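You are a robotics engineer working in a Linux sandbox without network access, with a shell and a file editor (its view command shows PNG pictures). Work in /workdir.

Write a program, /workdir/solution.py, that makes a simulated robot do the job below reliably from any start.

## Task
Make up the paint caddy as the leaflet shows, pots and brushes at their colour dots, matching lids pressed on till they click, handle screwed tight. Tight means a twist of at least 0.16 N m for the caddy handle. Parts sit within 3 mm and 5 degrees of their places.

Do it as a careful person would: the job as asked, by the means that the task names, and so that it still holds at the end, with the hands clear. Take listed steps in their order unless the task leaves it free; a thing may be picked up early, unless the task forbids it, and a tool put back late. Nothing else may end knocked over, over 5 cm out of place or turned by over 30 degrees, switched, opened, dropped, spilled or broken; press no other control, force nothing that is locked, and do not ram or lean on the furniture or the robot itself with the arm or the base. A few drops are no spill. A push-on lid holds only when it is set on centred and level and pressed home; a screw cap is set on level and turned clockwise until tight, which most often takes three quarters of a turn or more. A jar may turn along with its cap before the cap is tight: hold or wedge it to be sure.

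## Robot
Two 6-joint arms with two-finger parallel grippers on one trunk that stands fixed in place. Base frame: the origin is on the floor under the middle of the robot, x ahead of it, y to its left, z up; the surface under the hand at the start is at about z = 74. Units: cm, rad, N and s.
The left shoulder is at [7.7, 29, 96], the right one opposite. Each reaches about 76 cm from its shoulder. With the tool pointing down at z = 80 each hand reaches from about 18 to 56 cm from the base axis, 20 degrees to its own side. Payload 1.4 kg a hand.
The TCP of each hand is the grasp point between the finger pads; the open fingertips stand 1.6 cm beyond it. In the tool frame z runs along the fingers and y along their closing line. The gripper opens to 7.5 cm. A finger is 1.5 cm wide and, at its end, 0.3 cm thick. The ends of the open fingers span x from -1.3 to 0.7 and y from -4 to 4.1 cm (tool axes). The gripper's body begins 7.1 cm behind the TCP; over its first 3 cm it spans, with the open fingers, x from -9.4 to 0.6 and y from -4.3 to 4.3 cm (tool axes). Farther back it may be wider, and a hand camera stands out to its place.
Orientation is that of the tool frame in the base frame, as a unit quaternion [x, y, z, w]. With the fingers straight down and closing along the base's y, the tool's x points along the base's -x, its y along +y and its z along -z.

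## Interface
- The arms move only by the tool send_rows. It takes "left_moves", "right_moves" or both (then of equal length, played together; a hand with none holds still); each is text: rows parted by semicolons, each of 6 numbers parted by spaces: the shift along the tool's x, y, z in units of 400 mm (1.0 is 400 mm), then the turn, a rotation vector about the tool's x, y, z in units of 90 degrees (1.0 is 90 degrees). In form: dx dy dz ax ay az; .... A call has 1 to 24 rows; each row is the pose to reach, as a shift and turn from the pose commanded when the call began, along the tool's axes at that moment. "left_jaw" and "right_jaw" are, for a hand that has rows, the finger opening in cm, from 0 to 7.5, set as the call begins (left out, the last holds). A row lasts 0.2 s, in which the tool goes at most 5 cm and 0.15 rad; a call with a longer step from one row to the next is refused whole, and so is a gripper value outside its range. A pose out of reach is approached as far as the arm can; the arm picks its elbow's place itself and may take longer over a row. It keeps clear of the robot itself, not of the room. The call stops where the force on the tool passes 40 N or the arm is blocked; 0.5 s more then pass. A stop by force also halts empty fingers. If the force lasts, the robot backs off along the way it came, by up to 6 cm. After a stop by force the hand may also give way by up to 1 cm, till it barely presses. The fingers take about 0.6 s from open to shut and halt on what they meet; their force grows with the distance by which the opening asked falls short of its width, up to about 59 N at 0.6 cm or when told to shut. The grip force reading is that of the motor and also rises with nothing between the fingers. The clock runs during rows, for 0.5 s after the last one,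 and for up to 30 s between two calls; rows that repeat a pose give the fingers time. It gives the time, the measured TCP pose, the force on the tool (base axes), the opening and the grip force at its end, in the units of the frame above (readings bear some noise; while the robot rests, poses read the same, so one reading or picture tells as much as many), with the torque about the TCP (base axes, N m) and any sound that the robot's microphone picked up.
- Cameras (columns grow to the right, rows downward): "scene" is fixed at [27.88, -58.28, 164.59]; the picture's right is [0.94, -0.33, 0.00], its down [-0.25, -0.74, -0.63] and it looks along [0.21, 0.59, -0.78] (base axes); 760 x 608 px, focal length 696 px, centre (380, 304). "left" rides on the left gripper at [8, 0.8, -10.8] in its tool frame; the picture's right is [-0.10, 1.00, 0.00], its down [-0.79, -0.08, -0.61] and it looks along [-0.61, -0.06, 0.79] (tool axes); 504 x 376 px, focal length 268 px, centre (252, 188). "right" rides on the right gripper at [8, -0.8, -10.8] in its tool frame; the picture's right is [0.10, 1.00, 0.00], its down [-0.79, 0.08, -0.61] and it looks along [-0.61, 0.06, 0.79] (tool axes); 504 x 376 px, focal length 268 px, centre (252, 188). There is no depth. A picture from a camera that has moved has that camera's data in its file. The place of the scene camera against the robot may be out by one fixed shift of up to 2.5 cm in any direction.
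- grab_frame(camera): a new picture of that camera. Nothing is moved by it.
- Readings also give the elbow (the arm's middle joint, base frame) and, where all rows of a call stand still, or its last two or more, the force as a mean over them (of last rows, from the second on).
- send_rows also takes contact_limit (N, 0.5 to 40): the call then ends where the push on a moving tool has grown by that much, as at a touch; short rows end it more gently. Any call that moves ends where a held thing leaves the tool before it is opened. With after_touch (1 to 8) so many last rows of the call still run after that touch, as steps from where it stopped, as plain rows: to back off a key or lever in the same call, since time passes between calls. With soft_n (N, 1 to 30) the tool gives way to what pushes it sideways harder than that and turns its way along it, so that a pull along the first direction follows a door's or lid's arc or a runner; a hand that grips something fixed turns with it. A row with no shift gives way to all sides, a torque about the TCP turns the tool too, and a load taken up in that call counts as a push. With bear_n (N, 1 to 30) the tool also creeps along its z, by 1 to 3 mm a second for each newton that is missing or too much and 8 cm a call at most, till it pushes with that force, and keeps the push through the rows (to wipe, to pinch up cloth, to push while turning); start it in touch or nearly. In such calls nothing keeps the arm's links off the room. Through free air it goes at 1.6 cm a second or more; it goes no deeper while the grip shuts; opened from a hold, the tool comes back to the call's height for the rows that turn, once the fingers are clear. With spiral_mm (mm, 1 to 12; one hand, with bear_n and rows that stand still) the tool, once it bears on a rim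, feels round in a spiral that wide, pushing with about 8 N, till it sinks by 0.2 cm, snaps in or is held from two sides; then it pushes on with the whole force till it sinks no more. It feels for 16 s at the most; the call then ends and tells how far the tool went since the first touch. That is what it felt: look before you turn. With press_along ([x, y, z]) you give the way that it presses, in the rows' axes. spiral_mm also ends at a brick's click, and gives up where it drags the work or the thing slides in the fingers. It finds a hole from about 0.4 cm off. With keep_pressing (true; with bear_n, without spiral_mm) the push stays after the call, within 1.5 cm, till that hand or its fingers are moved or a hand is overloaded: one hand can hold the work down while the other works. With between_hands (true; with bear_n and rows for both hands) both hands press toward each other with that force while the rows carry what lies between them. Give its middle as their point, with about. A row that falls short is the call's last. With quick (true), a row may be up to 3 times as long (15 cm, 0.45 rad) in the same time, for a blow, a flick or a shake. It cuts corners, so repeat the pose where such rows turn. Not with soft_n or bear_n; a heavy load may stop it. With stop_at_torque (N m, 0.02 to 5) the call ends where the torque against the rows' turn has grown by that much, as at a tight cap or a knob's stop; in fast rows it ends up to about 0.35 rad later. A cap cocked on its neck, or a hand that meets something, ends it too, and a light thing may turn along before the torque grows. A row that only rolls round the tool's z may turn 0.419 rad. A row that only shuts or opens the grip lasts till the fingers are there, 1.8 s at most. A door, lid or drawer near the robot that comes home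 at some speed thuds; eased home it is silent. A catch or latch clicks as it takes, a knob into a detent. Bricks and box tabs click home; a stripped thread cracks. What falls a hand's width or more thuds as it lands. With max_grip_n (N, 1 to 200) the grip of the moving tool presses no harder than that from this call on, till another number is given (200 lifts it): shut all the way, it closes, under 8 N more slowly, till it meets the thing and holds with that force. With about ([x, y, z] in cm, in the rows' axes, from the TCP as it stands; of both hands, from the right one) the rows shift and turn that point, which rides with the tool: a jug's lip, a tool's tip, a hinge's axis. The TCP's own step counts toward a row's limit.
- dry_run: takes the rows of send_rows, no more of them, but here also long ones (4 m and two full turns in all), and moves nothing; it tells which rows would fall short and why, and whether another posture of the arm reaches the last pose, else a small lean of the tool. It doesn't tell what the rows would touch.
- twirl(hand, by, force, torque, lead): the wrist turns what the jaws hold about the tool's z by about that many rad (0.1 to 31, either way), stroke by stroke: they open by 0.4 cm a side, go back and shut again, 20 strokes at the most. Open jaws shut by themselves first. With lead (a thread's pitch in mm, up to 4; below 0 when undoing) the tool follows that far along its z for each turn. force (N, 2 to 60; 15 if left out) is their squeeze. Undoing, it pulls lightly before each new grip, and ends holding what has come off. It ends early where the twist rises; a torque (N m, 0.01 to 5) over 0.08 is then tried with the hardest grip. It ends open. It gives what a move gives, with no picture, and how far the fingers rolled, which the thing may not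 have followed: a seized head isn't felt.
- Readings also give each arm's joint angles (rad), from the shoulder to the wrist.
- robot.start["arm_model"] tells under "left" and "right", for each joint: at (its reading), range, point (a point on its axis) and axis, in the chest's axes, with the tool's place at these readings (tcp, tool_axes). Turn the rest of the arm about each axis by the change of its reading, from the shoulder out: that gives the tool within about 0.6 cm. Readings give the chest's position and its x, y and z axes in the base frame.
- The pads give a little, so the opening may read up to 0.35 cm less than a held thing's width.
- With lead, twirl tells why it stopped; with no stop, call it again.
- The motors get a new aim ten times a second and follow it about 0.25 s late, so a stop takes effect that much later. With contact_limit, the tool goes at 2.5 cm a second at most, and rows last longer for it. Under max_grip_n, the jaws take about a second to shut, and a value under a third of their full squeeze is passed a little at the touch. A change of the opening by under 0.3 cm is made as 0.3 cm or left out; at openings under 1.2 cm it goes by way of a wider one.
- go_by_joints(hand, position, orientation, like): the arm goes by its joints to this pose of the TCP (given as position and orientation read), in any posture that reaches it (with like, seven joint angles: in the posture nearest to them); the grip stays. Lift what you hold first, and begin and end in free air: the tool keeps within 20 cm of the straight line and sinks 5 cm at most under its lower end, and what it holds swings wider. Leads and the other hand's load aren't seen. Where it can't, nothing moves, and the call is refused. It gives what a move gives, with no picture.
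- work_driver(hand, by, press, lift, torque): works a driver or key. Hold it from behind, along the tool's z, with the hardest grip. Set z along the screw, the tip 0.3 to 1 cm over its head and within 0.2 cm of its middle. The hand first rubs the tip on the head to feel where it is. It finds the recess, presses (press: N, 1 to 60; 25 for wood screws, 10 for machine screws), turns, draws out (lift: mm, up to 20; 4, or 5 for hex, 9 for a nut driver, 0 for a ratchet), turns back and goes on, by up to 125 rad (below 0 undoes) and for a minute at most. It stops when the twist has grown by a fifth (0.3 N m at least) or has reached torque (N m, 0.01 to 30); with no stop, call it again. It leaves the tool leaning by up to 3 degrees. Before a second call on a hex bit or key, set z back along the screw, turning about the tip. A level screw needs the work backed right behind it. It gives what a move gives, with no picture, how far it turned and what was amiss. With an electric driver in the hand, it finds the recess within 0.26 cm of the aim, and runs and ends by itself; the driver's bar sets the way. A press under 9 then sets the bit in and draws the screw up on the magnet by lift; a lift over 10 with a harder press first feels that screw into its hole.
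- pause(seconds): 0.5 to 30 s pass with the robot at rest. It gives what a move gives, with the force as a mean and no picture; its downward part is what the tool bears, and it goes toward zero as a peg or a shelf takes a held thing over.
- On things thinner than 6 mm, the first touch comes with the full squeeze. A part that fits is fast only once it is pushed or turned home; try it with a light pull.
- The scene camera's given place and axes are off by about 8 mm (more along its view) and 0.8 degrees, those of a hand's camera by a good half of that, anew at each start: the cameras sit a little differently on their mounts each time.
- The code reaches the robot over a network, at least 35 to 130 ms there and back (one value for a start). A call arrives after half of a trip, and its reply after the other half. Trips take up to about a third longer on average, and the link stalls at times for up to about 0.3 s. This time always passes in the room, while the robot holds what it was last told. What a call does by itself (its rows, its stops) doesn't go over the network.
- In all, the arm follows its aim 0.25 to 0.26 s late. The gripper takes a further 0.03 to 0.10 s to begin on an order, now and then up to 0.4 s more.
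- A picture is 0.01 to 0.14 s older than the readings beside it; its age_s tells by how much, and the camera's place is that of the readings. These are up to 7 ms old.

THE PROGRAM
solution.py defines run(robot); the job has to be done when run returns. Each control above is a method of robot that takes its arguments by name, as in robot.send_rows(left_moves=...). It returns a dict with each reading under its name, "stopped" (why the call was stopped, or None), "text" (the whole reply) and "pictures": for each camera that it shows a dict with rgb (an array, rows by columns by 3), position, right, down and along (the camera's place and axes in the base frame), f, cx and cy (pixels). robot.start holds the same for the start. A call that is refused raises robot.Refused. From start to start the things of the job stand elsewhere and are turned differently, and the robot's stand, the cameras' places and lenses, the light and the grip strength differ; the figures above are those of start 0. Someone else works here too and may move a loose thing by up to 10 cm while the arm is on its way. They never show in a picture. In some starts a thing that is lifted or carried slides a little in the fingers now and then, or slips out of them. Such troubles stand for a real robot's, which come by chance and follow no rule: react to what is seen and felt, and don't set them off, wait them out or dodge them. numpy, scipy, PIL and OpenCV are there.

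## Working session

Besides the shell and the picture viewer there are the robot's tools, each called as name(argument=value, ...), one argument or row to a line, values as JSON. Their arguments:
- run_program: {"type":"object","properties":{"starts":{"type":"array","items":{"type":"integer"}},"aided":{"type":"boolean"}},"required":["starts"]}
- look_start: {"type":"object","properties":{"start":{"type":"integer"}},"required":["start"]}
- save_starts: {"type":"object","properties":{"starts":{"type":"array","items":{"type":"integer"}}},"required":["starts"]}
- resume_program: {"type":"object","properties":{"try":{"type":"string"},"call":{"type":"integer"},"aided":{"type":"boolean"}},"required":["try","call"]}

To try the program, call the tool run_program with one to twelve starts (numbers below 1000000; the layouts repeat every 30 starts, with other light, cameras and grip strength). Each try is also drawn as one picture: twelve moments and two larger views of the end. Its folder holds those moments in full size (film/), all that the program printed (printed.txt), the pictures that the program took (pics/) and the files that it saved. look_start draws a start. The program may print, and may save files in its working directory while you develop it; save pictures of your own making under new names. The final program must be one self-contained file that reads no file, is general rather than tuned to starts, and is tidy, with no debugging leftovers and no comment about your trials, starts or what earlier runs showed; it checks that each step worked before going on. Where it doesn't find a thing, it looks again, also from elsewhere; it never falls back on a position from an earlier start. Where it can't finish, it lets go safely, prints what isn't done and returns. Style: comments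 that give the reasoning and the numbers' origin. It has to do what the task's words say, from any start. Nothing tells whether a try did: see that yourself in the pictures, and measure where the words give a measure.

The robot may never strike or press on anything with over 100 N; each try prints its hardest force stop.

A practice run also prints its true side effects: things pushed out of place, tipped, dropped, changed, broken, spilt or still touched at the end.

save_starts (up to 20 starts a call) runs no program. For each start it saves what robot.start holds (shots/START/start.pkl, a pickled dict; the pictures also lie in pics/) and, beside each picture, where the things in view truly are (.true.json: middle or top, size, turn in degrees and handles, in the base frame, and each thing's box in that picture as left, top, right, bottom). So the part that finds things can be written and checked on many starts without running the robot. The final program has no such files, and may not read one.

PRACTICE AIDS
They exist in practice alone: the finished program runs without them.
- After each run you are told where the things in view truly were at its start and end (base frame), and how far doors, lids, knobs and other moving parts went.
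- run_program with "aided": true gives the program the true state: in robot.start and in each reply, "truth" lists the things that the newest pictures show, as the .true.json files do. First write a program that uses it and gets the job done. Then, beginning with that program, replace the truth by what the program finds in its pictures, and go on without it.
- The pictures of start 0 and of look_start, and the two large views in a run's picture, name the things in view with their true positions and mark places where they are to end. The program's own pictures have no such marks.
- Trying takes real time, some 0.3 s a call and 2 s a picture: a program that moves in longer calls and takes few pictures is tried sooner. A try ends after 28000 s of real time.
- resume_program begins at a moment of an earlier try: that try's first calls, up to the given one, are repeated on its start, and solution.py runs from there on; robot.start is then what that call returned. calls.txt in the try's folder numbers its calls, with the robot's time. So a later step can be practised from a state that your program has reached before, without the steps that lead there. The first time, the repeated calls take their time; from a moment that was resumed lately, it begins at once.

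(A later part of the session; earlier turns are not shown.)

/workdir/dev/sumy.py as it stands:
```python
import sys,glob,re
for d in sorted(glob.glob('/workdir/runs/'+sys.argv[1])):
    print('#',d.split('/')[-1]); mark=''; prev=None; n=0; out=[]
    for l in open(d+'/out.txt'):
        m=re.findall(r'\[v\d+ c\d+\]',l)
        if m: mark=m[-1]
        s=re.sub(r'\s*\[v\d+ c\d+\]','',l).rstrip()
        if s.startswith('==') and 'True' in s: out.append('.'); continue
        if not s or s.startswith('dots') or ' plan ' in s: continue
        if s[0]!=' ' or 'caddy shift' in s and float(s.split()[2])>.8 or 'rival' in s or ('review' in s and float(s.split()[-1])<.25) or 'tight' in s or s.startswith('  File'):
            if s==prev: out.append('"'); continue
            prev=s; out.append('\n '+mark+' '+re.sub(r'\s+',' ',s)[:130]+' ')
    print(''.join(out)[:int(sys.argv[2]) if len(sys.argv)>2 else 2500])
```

```bash
cd /workdir/dev; python sumy.py '025*' 1800
```

```text
# 025_start142
................
 [v104 c605]  tight 1455.0 [0.03 0.05 0.04 0.07 0.06 0.04 0.06 0.05 0.29 0.19 0.28 0.38] 0.07 .
 [v109 c773] The caddy is made up. 
# 025_start143
................
 [v100 c577]  tight 1455.0 [0.07 0.04 0.04 0.03 0.02 0.02 0.03 0.04 0.17 0.23 0.3 0.43] 0.11 .
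 [v105 c743] The caddy is made up. 
# 025_start144
................
 [v106 c593]  tight 1455.0 [0.01 0.07 0.01 0.02 0.02 0.02 0.04 0.01 0.23 0.25 0.31 0.41] 0.09 .
 [v111 c761] The caddy is made up. 
# 025_start145
................
 [v107 c615]  tight 1480.0 [0.01 0.02 0.01 0. 0.01 0.01 0.04 0.05 0.23 0.3 0.31 0.48] 0.11 .
 [v112 c785] The caddy is made up. 
# 025_start146

 [v27 c98]  rival 0.93 0.83 [0. 0. 0.01] [-0.51 -0.86 0.02] ..
 [v40 c176] search white pot ......
 [v67 c351] the right arm was stopped: stopped in row 1 (right hand): the force on the tool passed its limit at 40 N (the readings are from af ........
 [v122 c722] the brown handle did not go into its place 
 [v136 c815] the way is out of reach 
 [v164 c978] the brown handle did not go into its place 
 [v170 c1024] the way is out of reach "
 [v190 c1153]  tight 1430.0 [-0.01 -0.01 0.05 0.03 0.05 -0.01 0.02 0.04 0.15 0.21 0.29 0.35] 0.09 
 [v192 c1302] the caddy is not seen where it was .
 [v198 c1335] The caddy is made up. 
# 025_start147

 [v27 c100]  rival 0.94 0.83 [ 0.01 -0.01 0.03] [-0.87 0.5 0.01] ................
 [v121 c720]  tight 1450.0 [-0.01 -0.01 0.06 0.04 0.04 0.02 -0.03 0. 0.09 0.27 0.19 0.42] 0.11 .
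 [v126 c887] The caddy is made up. 
# 025_start148
................
 [v107 c620]  tight 1455.0 [-0.03 0. -0.02 0.02 -0.05 -0.05 -0.01 -0.02 0.19 0.27 0.31 0.28] 0.11 .
 [v112 c788] The caddy is made up. 
# 025_start149

 [v27 c98]  rival 0.93 0.83 [ 0. 0.01 -0.01] [-0.51 -0.86 -0.02] ................
 [v113 c636]  tight 1460.0 [0.07 0.07 0.04 0.06 0.02 0.04 0.06 0.34 0.14 0.33 0.36 0.46] 0.09 .
 [v118 c806] The caddy is made up. 
# 025_start153
.
 [v31 c124]  rival 0.94 0.81 [ 0.01 -0.01 0.07] [-0.5 0.86 0.01] ...
 [v48 c237] the left arm was stopped: stopped in row 7 (left hand): the held thing left the tool; the commanded pose is now the measured one 
 [v48 c237] search green pot ............
 [v122 c723]  tight 1460.0 [ 0.03 0.02 0.04 0.05 -0.01 0. 0.04 0.04 0.04 0.3 0.32 0.54] 0.11 .
 [v127 c944] The caddy is made up. 
# 025_start154
......
 [v52 c268] the caddy is not seen where it was ....
 [v69 c400] the fingers shut to 0.0 cm, not on the green lid 
 [v69 c400] search green lid ......
 [v111 c674]  tight 1450.0 [ 0.05 -0.01 0.04 0.03 0.05 -0.01 0.03 0.08 0.22 0.29 0.28 0.38] 0.09 .
 [v116 c850] The caddy is made up. 
```

```bash
cd /workdir/dev; wc -l src/*; cat src/85_job.py
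```

```text
   117 src/10_kin.py
   157 src/20_vision.py
   300 src/30_arm.py
   134 src/40_caddy.py
   120 src/45_things.py
   265 src/47_find.py
   119 src/50_plan.py
   121 src/55_grasp.py
   283 src/70_bench.py
   332 src/80_skills.py
   232 src/85_job.py
  2180 total


# ---------------------------------------------------------------- the job

STEPS = ('pot', 'lid', 'beaker', 'brush', 'handle')  # the leaflet's order


class Job(Hands):
    """The leaflet's steps in their order, each one checked, and tried again where it did not work."""

    def way(self, thing, failures=0, without=(), away=()):
        def planned(*grips):
            return plan(list(self.arms.values()), thing, grips, self.goal(thing), self.fixtures() + self.standing([thing, *without]),
                        lambda: self.rests(thing, away), failures, bool(away))
        grip, spare = GRIPS[thing.kind], SPARE_GRIPS.get(thing.kind)
        return planned(grip) or spare and planned(grip, *spare)

    def next_hop(self, thing, failures):
        """The thing to take next and how: this one or, if others are in its way, the first of the fewest that must go."""
        hop = self.way(thing, failures)
        if hop:
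            return thing, hop
        near = sorted((t for t in self.standing([thing]) if not t.placed and norm(t.p - thing.p) < 25), key=lambda t: norm(t.p - thing.p))
        for count in (1, 2, 3):
            ways = [(blockers, self.way(thing, failures, blockers)) for blockers in itertools.combinations(near[:4], count)]
            for blockers, _ in sorted((way for way in ways if way[1]), key=lambda way: way[1].cost):
                for blocker in blockers:
                    hop = self.way(blocker, failures, away=[thing])
                    if hop:
                        return blocker, hop
        thing.lost = True  # it may lie otherwise than it seems
        raise Trouble('there is no way to take the %s' % thing.name)

    def measure_seat(self, views, thing):
        """How far from its place the pictures show it: infinite if they don't show it there, None if they show too little."""
        seat, others = self.caddy.at(thing.home, SEAT[thing.kind]), [t for t in self.known([thing]) if t.home != thing.home]
        views = [self.caddy.steadied(view) for view in self.finder.seeing(views, seat, others)]
        fit = max((align(views, self.finder.shape(thing, seat, np.eye(3)).outline, seat + rise * UP, np.eye(3),
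                         spread((0.15, 0.15, 0.4), 2), (6, 4, 3, 2)) for rise in (0, 0.5)), key=lambda fit: fit.matched - 10 * norm(fit.p - seat))
        rating = self.finder.rating(views, thing, fit.p, fit.R)
        if DEBUG: print('  in place?', thing.name, fit.matched, fit.visible, '%.2f' % rating, fit.p - seat, fit.R[:, 2]); tell(self, thing)
        if fit.visible < 25:
            return None
        return fit.p - seat if rating > 0.25 and fit.matched > 0.55 * fit.visible else np.full(3, np.inf)

    @staticmethod
    def seated(thing, miss):
        """The seats leave under 0.2 cm of play, and what sticks on the way in stands 0.5 cm high or more. A brush
        drops freely, may lean by 2 degrees in its hole, and shows too few edges across its length to tell its height."""
        aside, height = (0.7, 1.0) if thing.kind == 'brush' else (0.45, 0.35)
        return norm(miss[:2]) < aside and abs(miss[2]) < height

    def in_place(self, thing, arm, glance=()):
        """Whether it is seen in its place: in the picture `glance`, or else from two more sides."""
        def near(miss):
            return miss is not None and self.seated(thing, miss)
        if glance and near(self.measure_seat(glance, thing)):
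            return True
        self.park(self.other(arm))
        seat, views = self.caddy.at(thing.home, SEAT[thing.kind]), []
        for swing in (-30, 30):
            views += self.peek(arm, seat + UP, 26, 50, swing, 7.5, hiding=[t for t in self.known() if t.home != thing.home], unlike=views)
        miss = self.measure_seat(views, thing)
        if miss is not None and np.isfinite(miss).all():
            thing.p, thing.R, thing.lost = seat + miss, np.eye(3), False
        return miss is None and bool(glance) or near(miss)

    def put_in(self, arm):
        thing = arm.load
        {'pot': self.sink, 'beaker': self.sink, 'lid': self.cap, 'brush': self.plant, 'handle': self.screw}[thing.kind](arm)
        self.let_go(arm)
        self.seat(thing)
        glance = self.look(self.other(arm) if thing.kind in ('brush', 'handle') else arm)
        thing.placed, thing.lost = False, True
        if not self.in_place(thing, arm, [glance]):
            raise Trouble('the %s is not seen in its place' % thing.name)
        self.seat(thing)

    def recover(self):
        """After trouble: frees the hands from whatever they touch, and notes what has slid in the fingers or left them."""
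        for arm in self.arms.values():
            arm.read(self.robot.pause(seconds=1))
            if arm.load and not self.holds(arm):
                thing = arm.load
                thing.p, thing.R = arm.load_pose()
                arm.load, thing.held, thing.lost = None, None, True
            try:
                if arm.load and (arm.load.threaded or arm.load.fast):
                    arm.load.lost = True
                    self.let_go(arm)
                if clearance(arm, arm.q, hand_balls(arm, arm.gap), self.obstacles(arm)) < 1.5:
                    arm.relax()
                    arm.back_off(UP, 3)
                if arm.load:
                    self.feel(arm, self.look(arm))
            except Trouble as why:
                print(why)
        if self.doubts:
            try:
                self.follow_caddy()
            except Trouble as why:
                print(why)

    def regain(self, thing):
        """Finds a lost thing. One that was lost over its place may have dropped into it."""
        seat, done = self.caddy.at(thing.home, SEAT[thing.kind]), thing.fast or thing.kind not in ('lid', 'handle')
        if thing.p is not None and norm((thing.p - seat)[:2]) < 3:
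            if self.in_place(thing, min(self.arms.values(), key=lambda arm: norm(arm.kin.base - seat))) and done:
                return self.seat(thing)
        if thing.lost:
            self.search(thing)
        on_seat = self.seated(thing, (thing.p - seat) / 1.5) and thing.R[2, 2] > 0.99
        thing.threaded &= on_seat
        if done and on_seat:
            self.seat(thing)

    def take(self, thing, failures):
        """Picks up the thing, or one that is in its way; False if a close look has called for a new plan."""
        taken, hop = self.next_hop(thing, int(failures))
        self.park(self.other(hop.arm))
        hop.arm.rest = hop.rest
        return self.pick(taken, hop)

    def deliver(self, thing):
        """Works at one thing till it is in its place."""
        failures = tries = self.doubts = 0
        for _ in range(50):
            if thing.placed or failures > 13 or thing.missed > 1:
                break
            arm = next((arm for arm in self.arms.values() if arm.load), None)
            lost = [thing] if thing.lost else self.strays()
            try:
                if arm and arm.load is thing and (thing.threaded or arm.rest is None and tries < 4
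                                                  and self.suits(arm, *self.goal(thing), TILTS.get(thing.kind, 0))):
                    tries += 1
                    self.put_in(arm)
                elif arm:
                    failures += arm.rest is None
                    self.set_aside(arm)
                elif lost:
                    self.regain(lost[0])
                else:
                    tries = 0
                    failures += 0.4 * (not self.take(thing, failures))
            except Trouble as why:
                print(why)
                failures += 1
                self.recover()

    def suits(self, arm, p, R, tilt=0):
        try:
            self.facing(arm, p, R, tilt)
        except Trouble:
            return False
        return True

    def set_aside(self, arm):
        """Sets the load down at its planned rest or, failing that, at the nearest that suits the way it lies in the fingers."""
        thing = arm.load
        self.park(self.other(arm))
        for pose in [arm.rest] * bool(arm.rest) + sorted(self.rests(thing), key=lambda pose: norm(pose[0] - thing.p)):
            if self.suits(arm, *pose):
                return self.set_down(arm, *pose)
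        raise Trouble('there is no place to set the %s down' % thing.name)

    def attempt(self, step, *arguments):
        """Whether the step has worked in three tries at most."""
        for _ in range(3):
            try:
                step(*arguments)
                return True
            except Trouble as why:
                print(why)
                self.recover()
        return False

    def inspect(self):
        """A last look from both sides; what is not seen in its place has to be found and done again."""
        views = []
        for arm in self.arms.values():
            self.park(self.other(arm))
            for swing in (-25, 25):
                views += self.peek(arm, self.caddy.at(DECK_BOX.mean(0), DECK + 3), 36, 45, swing, 7.5)
        for thing in self.things.values():
            if thing.placed and not (thing.kind == 'pot' and self.things['lid', thing.colour].placed):  # a lid hides its pot
                miss = self.measure_seat(views, thing)
                if miss is not None and not self.seated(thing, miss):
                    thing.placed, thing.lost = False, True

    def work(self):
        if not self.attempt(self.survey):
            return
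        # The far row first, and of the brushes the one in the middle of the caddy: so nothing has to be reached over.
        order = sorted(self.things.values(), key=lambda t: (STEPS.index(t.kind), -t.home[0], t.home[1] * (1 if t.kind == 'pot' else -1)))
        for _ in range(2):
            for thing in order:
                if not thing.placed and (thing.kind != 'lid' or self.things['pot', thing.colour].placed):
                    self.deliver(thing)
                    if DEBUG: print('==', thing.name, thing.placed, 'clock %.0f' % max(a.reply['clock'] for a in self.arms.values()))
            self.attempt(self.empty_hands)
            self.attempt(self.inspect)
            if all(thing.placed for thing in order):
                return

    def empty_hands(self):
        for arm in self.arms.values():
            if arm.load:
                self.set_aside(arm)

    def lower(self, arm):
        """The last resort for a load that fits no rest: straight down till it bears on something, and open."""
        p, R = arm.pose()
        foot = np.vstack(arm.load.hulls())
        for drop in np.arange(1, np.min(foot[:, 2] - self.caddy.ground(foot)) + 1):
            arm.press(arm.line(p - drop * UP, R, 0.5), arm.load.held[0], -1.5 * UP)
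            if arm.pose()[0][2] > p[2] - drop + 0.8:
                break
        self.let_go(arm)

    def finish(self):
        """Leaves the hands empty and clear, and tells what is not done."""
        for arm in self.arms.values():
            self.attempt(lambda: self.loads() and arm.load and self.lower(arm))
            self.attempt(self.park, arm)
        undone = [thing.name for thing in self.things.values() if not thing.placed]
        print('Not in place: ' + ', '.join(undone) if undone else 'The caddy is made up.')


def run(robot):
    job = Job(robot)
    job.work()
    job.finish()
```

```bash
cd /workdir/dev; cat src/30_arm.py src/40_caddy.py
```

```text
# ---------------------------------------------------------------- one arm

class Trouble(Exception):
    """A step did not work; the text tells why."""


class Arm:
    """An arm with soft, sticking joints whose readings are off by degrees: its command, and a model of where it truly is."""

    STIFFNESS = np.array([80.0, 80, 80, 10, 10, 10])  # N m/rad, from the force read at known command offsets
    # Friction stops each joint this far short of its command, moving up and moving down. Refined as the arm moves.
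    TRAIL = rad([[0.33, 1.3, 0.9, 1.25, 0.95, 0.8], [-0.33, -1.7, -1.25, -1.3, -0.95, -0.8]])
    # The errors of the readings, as expected and their spread (from fits to pictures of the caddy). For each joint:
    # zero offset, sag per unit of weight, play and gain. Then shift and tilt of the shoulder and of the camera's mount.
    EXPECTED = np.r_[rad([0, 0.1, 1.2, 1.2, 0, 0]), rad([0, 0.04, -0.12, 1, 0.63, 0]), -rad([0.19, 0.13, 0.03, 0.07, 0.15, 0.07]),
                     rad([0.12, 0.06, -0.17, 0.16, -0.07, 0]), 0, 0, 0, rad([0, -0.94]), np.zeros(6)]
    SPREAD = np.r_[rad([3, 0.45, 0.45, 2.6, 1.8, 2.7]), rad([0.01, 0.01, 0.03, 0.12, 0.2, 0.1]), rad([0.03] * 6),
                   rad([0.05, 0.06, 0.1, 0.06, 0.15, 0.06]), 3, 3, 0.3, rad([0.25, 0.35]), [0.5] * 3, rad([0.35] * 3)]
    MIDDLE = rad([0, 25, 75, 65, 0, 0])  # the usual posture, about which the gains count

    def __init__(self, robot, side):
        start = robot.start
        self.robot, self.side = robot, side
        self.kin = Kinematics(start['arm_model'][side], np.array(start['chest position']))
        self.trail, self.errors = self.TRAIL.copy(), self.EXPECTED.copy()
        self.read(start)
        self.command = self.q.copy()
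        p, R = self.kin.pose(self.q)
        given = View(start['pictures'][side])
        self.mount = R.T @ (given.p - p), R.T @ given.R
        self.sightings, self.finger_fit = [], None
        self.load = self.rest = None  # the thing in the fingers, and where it is to be set down if not in its place
        self.heard = ''

    def read(self, reply):
        # The joints read to 0.0005 rad and the TCP to 0.01 cm, so the TCP's reading sharpens the joints'.
        q = self.kin.angles(reply[self.side + '_joint angles'])
        axes, points, tcp, _ = self.kin.chain(q)
        J, miss = np.cross(axes, tcp - points).T, np.array(reply[self.side + '_position']) - tcp
        self.q = q + J.T @ np.linalg.solve(J @ J.T + np.eye(3) * (0.01 / 0.0005) ** 2, miss)
        self.gap = reply[self.side + '_finger_gap']
        self.reply = reply

    # -- where it truly is

    def slack(self):
        """To which side each joint's play is taken up, -1 to 1."""
        return np.tanh(2 * (self.command - self.q) / self.TRAIL[0])

    def weight(self, q):
        """The torque of the arm's own weight on each joint (kg dm), from rough masses of its four main parts."""
        axes, points, _, R = self.kin.chain(q)
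        middles = [(points[..., i, :] + points[..., i + 1, :]) / 2 for i in (1, 2, 3)] + [points[..., 4, :] + 6 * R[..., 2]]
        torque = np.zeros_like(q)
        for middle, mass, borne_by in zip(middles, (1.3, 1.0, 0.5, 0.8), (2, 3, 4, 6)):
            lever = middle[..., None, :] - points
            torque[..., :borne_by] += mass / 10 * (lever[..., 0] * axes[..., 1] - lever[..., 1] * axes[..., 0])[..., :borne_by]
        return torque

    def true_angles(self, q, slack, x, weight=None):
        return q + x[:6] + x[6:12] * (self.weight(q) if weight is None else weight) + x[12:18] * slack + x[18:24] * (q - self.MIDDLE)

    def chain(self, q, slack=0.0, errors=None, weight=None):
        """The joints' true axes and points and the tool's true pose at the readings q."""
        x = self.errors if errors is None else errors
        axes, points, p, R = self.kin.chain(self.true_angles(q, slack, x, weight))
        tilt, base = rot('x', x[27]) @ rot('y', x[28]), self.kin.base
        return axes @ tilt.T, (points - base) @ tilt.T + base + x[24:27], (p - base) @ tilt.T + base + x[24:27], tilt @ R

    def pose(self, q=None):
        """The true TCP position and tool axes, now or at the readings q."""
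        return (self.chain(self.q, self.slack()) if q is None else self.chain(q))[2:]

    def readings_for(self, p, R):
        x, base = self.errors, self.kin.base
        tilt = rot('x', x[27]) @ rot('y', x[28])
        true = self.kin.solve((p - base - x[24:27]) @ tilt + base, tilt.T @ R)
        q = true - x[:6]
        for _ in range(2):
            q = q + true - self.true_angles(q, 0, x)
        return q

    def jacobian(self, point, q=None):
        """Shift (cm) and turn of a point that rides with the tool, per radian of each joint."""
        axes, points, _, _ = self.chain(self.q if q is None else q)
        return np.c_[np.cross(axes, point - points), axes].T

    def on_mount(self, p, R, errors=None):
        """The camera's place and axes for a pose of the tool."""
        x = self.errors if errors is None else errors
        return p + R @ (self.mount[0] + x[29:32]), R @ turn(x[32:35]) @ self.mount[1]

    def locate(self, view):
        """Places a picture of this hand's camera by the model as it now stands."""
        view.tool = self.chain(*view.state)[2:]
        view.p, view.R = self.on_mount(*view.tool)

    # -- looking

    def look(self):
        """A picture from the hand's camera, placed by the arm's model, with the gripper's own parts hidden."""
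        self.read(self.robot.pause(seconds=0.5))  # the joints creep on for a moment after a move
        p, R = self.pose()
        view = View(self.robot.grab_frame(camera=self.side)['pictures'][self.side], *self.on_mount(p, R))
        view.arm, view.gap, view.tool, view.state = self, self.gap, (p, R), (self.q, self.slack())
        for side in (-1, 1):
            view.cover(p + finger(side, self.gap) @ R.T)
        view.cover(p + PALM @ R.T)
        return view

    def fit_fingers(self, views):
        """Finds how the camera sits on its mount from the outline of the fingers, in pictures at different openings."""
        plain = []
        for view in views:
            view = copy.copy(view)
            (view.p, view.R), view.hidden = self.mount, np.zeros_like(view.hidden)
            plain.append(view)
        # The mount's error turns about the camera, which a turn about the TCP mimics only together with a shift.
        lever = np.eye(6)
        lever[:3, 3:] = np.cross(self.mount[0], np.eye(3)).T * -1
        prior = lever.T @ spread(0.5, 0.4) @ lever
        self.finger_fit = align(plain, finger_outline, np.zeros(3), np.eye(3), prior, (24, 16, 10, 6, 4, 3, 2, 2), 6)
        self.calibrate()

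    def note(self, view, fit, p, R):
        """Keeps a fit of the caddy, which stands at p and R, as one more measurement of the arm's errors."""
        q, slack = view.state
        J = self.jacobian(p, q)
        # Besides the picture's own uncertainty, the model misses each joint by about 0.06 degrees.
        covariance = np.linalg.inv(fit.information + spread(5, 20)) + J @ J.T * rad(0.06) ** 2 + np.linalg.inv(spread(0.02, 0.02))
        self.sightings.append((q, slack, view.R.T @ (fit.p - view.p), view.R.T @ fit.R @ R.T, p,
                               np.linalg.inv(np.linalg.cholesky(covariance))))
        self.calibrate()

    def calibrate(self):
        """Least squares for the errors over all sightings of the caddy and the fit of the fingers."""
        if self.sightings:
            q, slack, seen_p, seen_R, true_p, whiten = map(np.array, zip(*self.sightings))
            weight = self.weight(q)
        if self.finger_fit:
            root = np.linalg.cholesky(self.finger_fit.information + spread(5, 20)).T
            fingers = self.mount[1].T @ (self.finger_fit.p - self.mount[0]), self.mount[1].T @ self.finger_fit.R

        def misses(x):
            parts = [(x - self.EXPECTED) / self.SPREAD]
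            if self.finger_fit:
                p, R = self.on_mount(np.zeros(3), np.eye(3), x)
                parts.append(root @ np.r_[p + R @ fingers[0], rotvec(R @ fingers[1])])
            if self.sightings:
                p, R = self.on_mount(*self.chain(q, slack, x, weight)[2:], x)
                parts.append(apply(whiten, np.c_[p + apply(R, seen_p) - true_p, rotvec(R @ seen_R)]).ravel())
            return np.concatenate(parts)

        result = least_squares(misses, self.errors, x_scale=self.SPREAD, loss='soft_l1', f_scale=2.5, max_nfev=60, ftol=1e-4)
        self.errors, self.misfit = result.x, result.fun

    # -- moving

    def send(self, path, jaw=None, retreating=False, **options):
        """Commands these joint angles one after the other, in rows within the robot's 5 cm and 0.15 rad."""
        rows, a = [], self.command
        for b in path:
            (pa, Ra), (pb, Rb) = self.kin.pose(a), self.kin.pose(b)
            count = int(max(norm(pb - pa) / 4, norm(rotvec(Ra.T @ Rb)) / 0.12, np.abs(b - a).max() / 0.15)) + 1
            rows += [a + (b - a) * (i + 1) / count for i in range(count)]
            a = b
        rows = np.clip(rows, self.kin.range[:, 0] + 0.004, self.kin.range[:, 1] - 0.004)
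        rows[:, 2] = np.maximum(rows[:, 2], self.kin.bend + 0.12)  # a straight elbow would make the robot cut the row short
        if jaw is not None:
            options[self.side + '_jaw'] = float(np.clip(jaw, 0, 7.5))
        for i in range(0, len(rows), 24):
            (p0, R0), (P, R) = self.kin.pose(self.command), self.kin.pose(rows[i:i + 24])
            steps = np.c_[(P - p0) @ R0 / 40, rotvec(R0.T @ R) / (np.pi / 2)]
            options[self.side + '_moves'] = ';'.join(' '.join('%.6f' % v for v in step) for step in steps)
            try:
                self.read(self.robot.send_rows(**options))
            except self.robot.Refused as why:
                raise Trouble('the %s arm refused a move: %s' % (self.side, why)) from why
            self.command = rows[i:i + 24][-1]
            self.heard += self.reply['text']
            if self.reply['stopped'] or 'out of reach' in self.reply['text']:
                why = self.reply['stopped']
                self.reset_command()
                if not why and not retreating:  # it may be up against the other arm, and the way it came is sure to be free
                    self.send(rows[norm(rows[:i + 24] - self.q, axis=1).argmin()::-1][:4], retreating=True)
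                raise Trouble('the %s arm was stopped: %s' % (self.side, why or 'out of reach'))

    def reset_command(self):
        """After a stop the robot has changed its command in a way that isn't told; a joint move sets it anew."""
        p, R = self.kin.pose(self.q)
        self.command = self.q.copy()
        # It is refused too near the robot's body or the other hand, so shifts away from those come next.
        for shift in ((0, 0, 0.3), (0, 0, 1.5), (2.5, 0, 1.5), (1, 3 * np.sign(self.kin.base[1]), 2), (-2, 0, 3), (4, 0, 5)):
            goal = self.kin.solve(p + shift, R)
            try:
                self.read(self.robot.go_by_joints(hand=self.side, position=list(p + shift), like=self.reply[self.side + '_joint angles'],
                                                  orientation=list(Rotation.from_matrix(R).as_quat())))
            except self.robot.Refused:
                continue
            self.command = self.q.copy() if np.isnan(goal).any() else goal
            return

    def lead(self, way):
        """What friction holds each joint back by, for ways from -1 (down) to 1 (up)."""
        return self.trail.mean(0) + np.clip(way, -1, 1) * (self.trail[0] - self.trail[1]) / 2

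    def move(self, path, **options):
        """Takes the readings along `path` through free air: each joint's command runs ahead by its friction."""
        path = np.vstack([self.q, path])
        # Easing in over the last step halves the scatter of where the joints stick.
        path = np.vstack([path[:-1], path[-2] + np.array([0.55, 0.85, 0.97, 0.999, 1])[:, None] * (path[-1] - path[-2])])
        steps, whole = np.diff(path, axis=0), path[-1] - path[0]
        moving = np.abs(path - self.q).max(0) > rad(0.12)  # finer steps drown in the joints' sticking
        leads = self.lead(np.sign(steps))
        # A joint that is to stay is left well inside its friction. The first row takes up most of the others' slack,
        # so that they set off together.
        resting = np.clip(self.command, self.q + self.lead(-0.7), self.q + self.lead(0.7))
        try:
            self.send(np.where(moving, np.vstack([self.q + self.lead(0.7 * np.sign(steps[0])), path[1:] + leads]), resting), **options)
        except Trouble as why:
            # At the end of a lift at long reach, friction alone adds up to a lag that the robot takes for a blocked arm.
            start, end, now = self.pose(np.array([path[0], path[-1], self.q]))[0]
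            if 'blocked' in str(why) and now[2] > start[2] + 1 and norm(now - end) < 1.8:
                return
            raise
        for j in np.flatnonzero((np.abs(whole) > rad(1)) & (steps[-1] * whole > 0)):
            way = int(whole[j] < 0)
            share = np.clip((self.command[j] - self.q[j]) / self.TRAIL[way, j], 0.5, 1.6)
            self.trail[way, j] += 0.25 * (share * self.TRAIL[way, j] - self.trail[way, j])

    def press(self, path, point, force, twist=(0, 0, 0), **options):
        """Goes along `path` in touch with something. The joints are springs, so commands that lie beyond the path by
        torque over stiffness make `point` (tool axes) push with `force` (N) and `twist` (N m): one for all rows, or one each."""
        p, R = self.pose(path)
        wrench = np.c_[np.broadcast_to(force, p.shape) / 100, np.broadcast_to(twist, p.shape)]
        give = np.array([w @ self.jacobian(at, q) for w, at, q in zip(wrench, p + R @ point, path)]) / self.STIFFNESS
        # Friction is made up for in the direction in which a joint moves or, where it hardly does, pushes.
        steps = np.diff(np.vstack([self.q, path]), axis=0)
        self.send(path + give + self.lead(steps / rad(0.1) + 0.5 * np.clip(give / self.TRAIL[0], -1, 1)), **options)

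    def relax(self):
        """Takes the push off all joints, where they stand."""
        self.send([self.q + self.lead(0)])

    def path(self, p, R):
        path = self.readings_for(p, R)
        if (self.kin.margin(path) < -0.01).any():
            raise Trouble('the way is out of reach')
        return path

    def line(self, p, R, step=2.0):
        """The readings along a straight way of the tool from where it is to p and R."""
        p0, R0 = self.pose(self.q)
        w = rotvec(R @ R0.T)
        count = int(max(norm(p - p0) / step, norm(w) / rad(3 * step))) + 1
        t = np.arange(1, count + 1)[:, None] / count
        return self.path(p0 + t * (p - p0), turn(t * w) @ R0)

    def back_off(self, way, distance):
        """Moves the tool that way or, where the joints don't allow it, as nearly so as they do."""
        p, R = self.pose(self.q)
        toward = unit(np.r_[(self.kin.base - p)[:2], 0])
        for step in (way, unit(way + UP), UP, unit(UP + 0.5 * toward), unit(UP - 0.5 * toward), way / 2):
            if self.kin.margin(self.readings_for(p + distance * step, R)) > 0:
                return self.move(self.line(p + distance * step, R))

    def trim(self, point, goal, within, tries=4):
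        """Brings `point` (tool axes) over or under `goal`. The big joints stick by 2 to 3 mm at the hand and the wrist's
        by a third of that, so the wrist does it alone where it can."""
        for _ in range(tries):
            p, R = self.pose()
            miss = (goal - p - R @ point)[:2]
            if norm(miss) < within:
                return
            J = self.jacobian(p + R @ point)[:2]
            best = (np.inf,)
            for joints in ([3], [4], [3, 4], [1, 4], [2, 4], [0, 3], [0, 1], [0, 2]):
                step = np.zeros(6)
                step[joints] = np.linalg.lstsq(J[:, joints], miss, rcond=None)[0]
                full = self.jacobian(p + R @ point)
                cost = (norm(J @ step - miss) ** 2 + np.sum((J[:, joints] * rad(0.2)) ** 2)
                        + (0.15 * (full[2] @ step)) ** 2 + (0.05 * deg(norm(full[3:] @ step))) ** 2)
                best = min(best, (cost, step), key=lambda option: option[0])
            self.move([self.q + best[1]])

    def grip(self, jaw, **options):
        self.send([self.command], jaw=jaw, **options)

    # -- what it holds

    def load_pose(self):
        p, R = self.pose()
        return p + R @ self.load.held[0], R @ self.load.held[1]

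    def tool_for(self, p, R):
        """Where the tool has to be for its load to have the middle p and the axes R."""
        R = R @ self.load.held[1].T
        return p - R @ self.load.held[0], R


# ---------------------------------------------------------------- the caddy

TABLE, MAT, DECK = 74.0, 74.9, 78.4  # heights of the table, of the mat on it and of the caddy's top
# The caddy's top as measured in pictures (cm), from the middle of the six pot wells; the long side runs along y.
DECK_BOX = np.array([[-8.98, -18.22], [7.8, 9.52]])
MAT_BOX = np.array([[-11.5, -47.9], [21.1, 41.1]])  # the mat on which it stands
PEG = (7.05, 20.4)  # a pin of 1.4 cm on the mat
WELLS = [(x, y) for x in (4.2, -4.2) for y in (-6.4, 0, 6.4)]
WELL_DOTS = [(x, y) for x in (7.03, -7.24) for y in (-6.4, 0, 6.4)]
HOLES = [(5.3, y) for y in (-11.0, -13.8, -16.6)]
HOLE_DOTS = [(3.72, y) for _, y in HOLES]
BEAKER_WELL, STUD = (-3.5, -14.0), (0.0, -3.2)
CIRCLES = ([(c, 1.86, 28, True) for c in WELLS] + [(BEAKER_WELL, 2.55, 36, True)] + [(c, 0.48, 10, True) for c in HOLES]
           + [(c, 0.61, 14, False) for c in WELL_DOTS] + [(c, 0.42, 10, False) for c in HOLE_DOTS])
WOOD = np.array([200.0, 150, 100])


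def woodiness(view):
    """0 to 1 for each pixel: how much it has the orange-brown of the caddy."""
    r, g, b = np.moveaxis(cv2.GaussianBlur(view.rgb, (0, 0), 1), 2, 0)
    warm = (r - b) / (r + 20)
    hue = (g - b) / np.maximum(r - b, 1)
    return np.clip((warm - 0.12) / 0.15, 0, 1) * np.clip(1.6 - np.abs(hue - 0.48) / 0.22, 0, 1)


def heading_of(R):
    return np.arctan2(R[1, 0], R[0, 0])


class Caddy:
    """The caddy's place. Everything else is measured against it, so an error in it shifts the whole scene alike."""

    def __init__(self, p, heading):
        self.p, self.R = np.r_[p, DECK], rot('z', heading)
        self.mat = self.p, self.R  # the mat stays where it is when the caddy is shifted
        points, outward, self.owner = [], [], []
        for i, (centre, radius, count, _) in enumerate(CIRCLES):
            points.append(np.r_[centre, 0] + ring(radius, count))
            outward.append(ring(1, count))
            self.owner += [i] * count
        corners = self.corners()
        for a, b in zip(corners, np.roll(corners, -1, 0)):
            points.append(a + (b - a) * np.linspace(0.03, 0.97, 26)[:, None])
            outward.append(np.tile(unit(np.cross(b - a, UP)), (26, 1)))
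            self.owner += [-1] * 26
        self.points, self.outward, self.owner = np.vstack(points), np.vstack(outward), np.array(self.owner)

    @staticmethod
    def corners():
        (x0, y0), (x1, y1) = DECK_BOX
        return np.array([[x0, y0, 0], [x1, y0, 0], [x1, y1, 0], [x0, y1, 0]])

    def at(self, xy, z=DECK):
        return self.p + self.R @ np.r_[xy, z - DECK]

    def local(self, P):
        return (P - self.p) @ self.R

    def inside(self, P, box):
        """How far inside a box (in the axes of the caddy's top, or else of the mat) the points lie; below 0 outside."""
        p, R = (self.p, self.R) if box is DECK_BOX else self.mat
        xy = ((P - p) @ R)[..., :2]
        return np.minimum(xy - box[0], box[1] - xy).min(-1)

    def ground(self, P):
        return np.where(self.inside(P, DECK_BOX) > 0, DECK, np.where(self.inside(P, MAT_BOX) > 0, MAT, TABLE))

    def outline(self, view, p, R):
        P, outward = p + self.points @ R.T, self.outward @ R.T
        # The colour steps outward: from a dark well or a dot of whatever colour to wood, and from wood to grey.
        centres = p + np.array([np.r_[c[0], 0] for c in CIRCLES]) @ R.T
        dots = WOOD - sample(view.rgb, view.project(centres))
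        steps = np.where(np.array([c[3] for c in CIRCLES])[:, None], [110, 90, 70], dots)
        tint = unit(np.vstack([steps, [-0.75, 0, 0.66]]))[self.owner]
        # A side that faces the camera is of the same wood as the top, so the edge between them is left out.
        keep = (self.owner >= 0) | (np.sum((view.p - P) * outward, 1) < 0)
        return P[keep], view.normals(P, np.cross(R[:, 2], outward))[keep], tint[keep]

    @staticmethod
    def template(xy):
        """How bright the wood is at points of the caddy's top: 1 on it, less in the wells and 0 beside it."""
        value = np.all((xy > DECK_BOX[0]) & (xy < DECK_BOX[1]), -1).astype(np.float32)
        for centre, radius, _, _ in CIRCLES[:7]:
            value[norm(xy - centre, axis=-1) < radius] = 0.5
        return value

    @classmethod
    def search(cls, view, middle, half, headings):
        """The best match in the picture, laid flat at the caddy's height, within `half` cm of `middle`: score, p, heading."""
        cell, size = 0.4, 21.0
        axis = np.arange(-half - size, half + size, cell)
        flat = np.stack(np.meshgrid(middle[0] + axis, middle[1] + axis, indexing='ij'), -1)
        P = np.concatenate([flat, np.full(flat.shape[:2] + (1,), DECK)], -1)
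        uv = view.project(P)
        shown = view.shows(uv) & ((P - view.p) @ view.R[:, 2] > 2)
        wood = sample((woodiness(view) * view.rgb[..., 0]).astype(np.float32), uv) * shown
        wood = np.minimum(wood / np.percentile(np.r_[wood[wood > 30], 255], 60), 1)
        local = np.stack(np.meshgrid(*[np.arange(-size, size, cell)] * 2, indexing='ij'), -1)
        best = (-np.inf,)
        for heading in headings:
            shape = cls.template(local @ rot('z', heading)[:2, :2])
            # Least squares over the shown pixels, against a picture without any caddy.
            gain = (2 * cv2.matchTemplate(wood.astype(np.float32), shape, cv2.TM_CCORR)
                    - cv2.matchTemplate(shown.astype(np.float32), shape ** 2, cv2.TM_CCORR)) / np.sum(shape ** 2)
            i, j = np.unravel_index(gain.argmax(), gain.shape)
            if gain[i, j] > best[0]:
                best = gain[i, j], flat[i, j] + size, heading
        return best

    def measure(self, view, rough):
        """Fits the caddy in a picture; `rough` when the camera's place may be off by centimetres and degrees."""
        if not rough:
            return align([view], self.outline, self.p, self.R, spread(0.6, 1.2), (7, 4, 3, 2, 2), 7)
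        _, xy, heading = self.search(view, self.p, 12, heading_of(self.R) + rad(np.arange(-22, 23, 2)))
        p = np.r_[xy, DECK]
        fits = [align([view], self.outline, view.p + scale * (p - view.p), rot('z', heading), spread(3, 6),
                      (14, 12, 10, 8, 6, 4, 3, 2, 2), 7) for scale in (1, 0.93, 1.07)]
        return max(fits, key=lambda fit: fit.matched)

    def level(self, view, fit):
        """The caddy that suits that fit if the camera is just where it is taken to be."""
        fit = align([view], self.outline, np.r_[fit.p[:2], DECK], rot('z', heading_of(fit.R)),
                    spread((2, 2, 0.1), (0.2, 0.2, 5)), (7, 4, 3, 2, 2), 7)
        return Caddy(fit.p[:2], heading_of(fit.R))

    def apart(self, other):
        """How far its farthest corner lies from that of the other."""
        return norm(self.p - other.p + self.corners() @ (self.R - other.R).T, axis=1).max()

    def steadied(self, view):
        """A copy of the picture whose camera is moved so that it shows the caddy just here."""
        return view.seen_from(view.caddy.p, view.caddy.R).seen_from(-self.p @ self.R, self.R.T)
```

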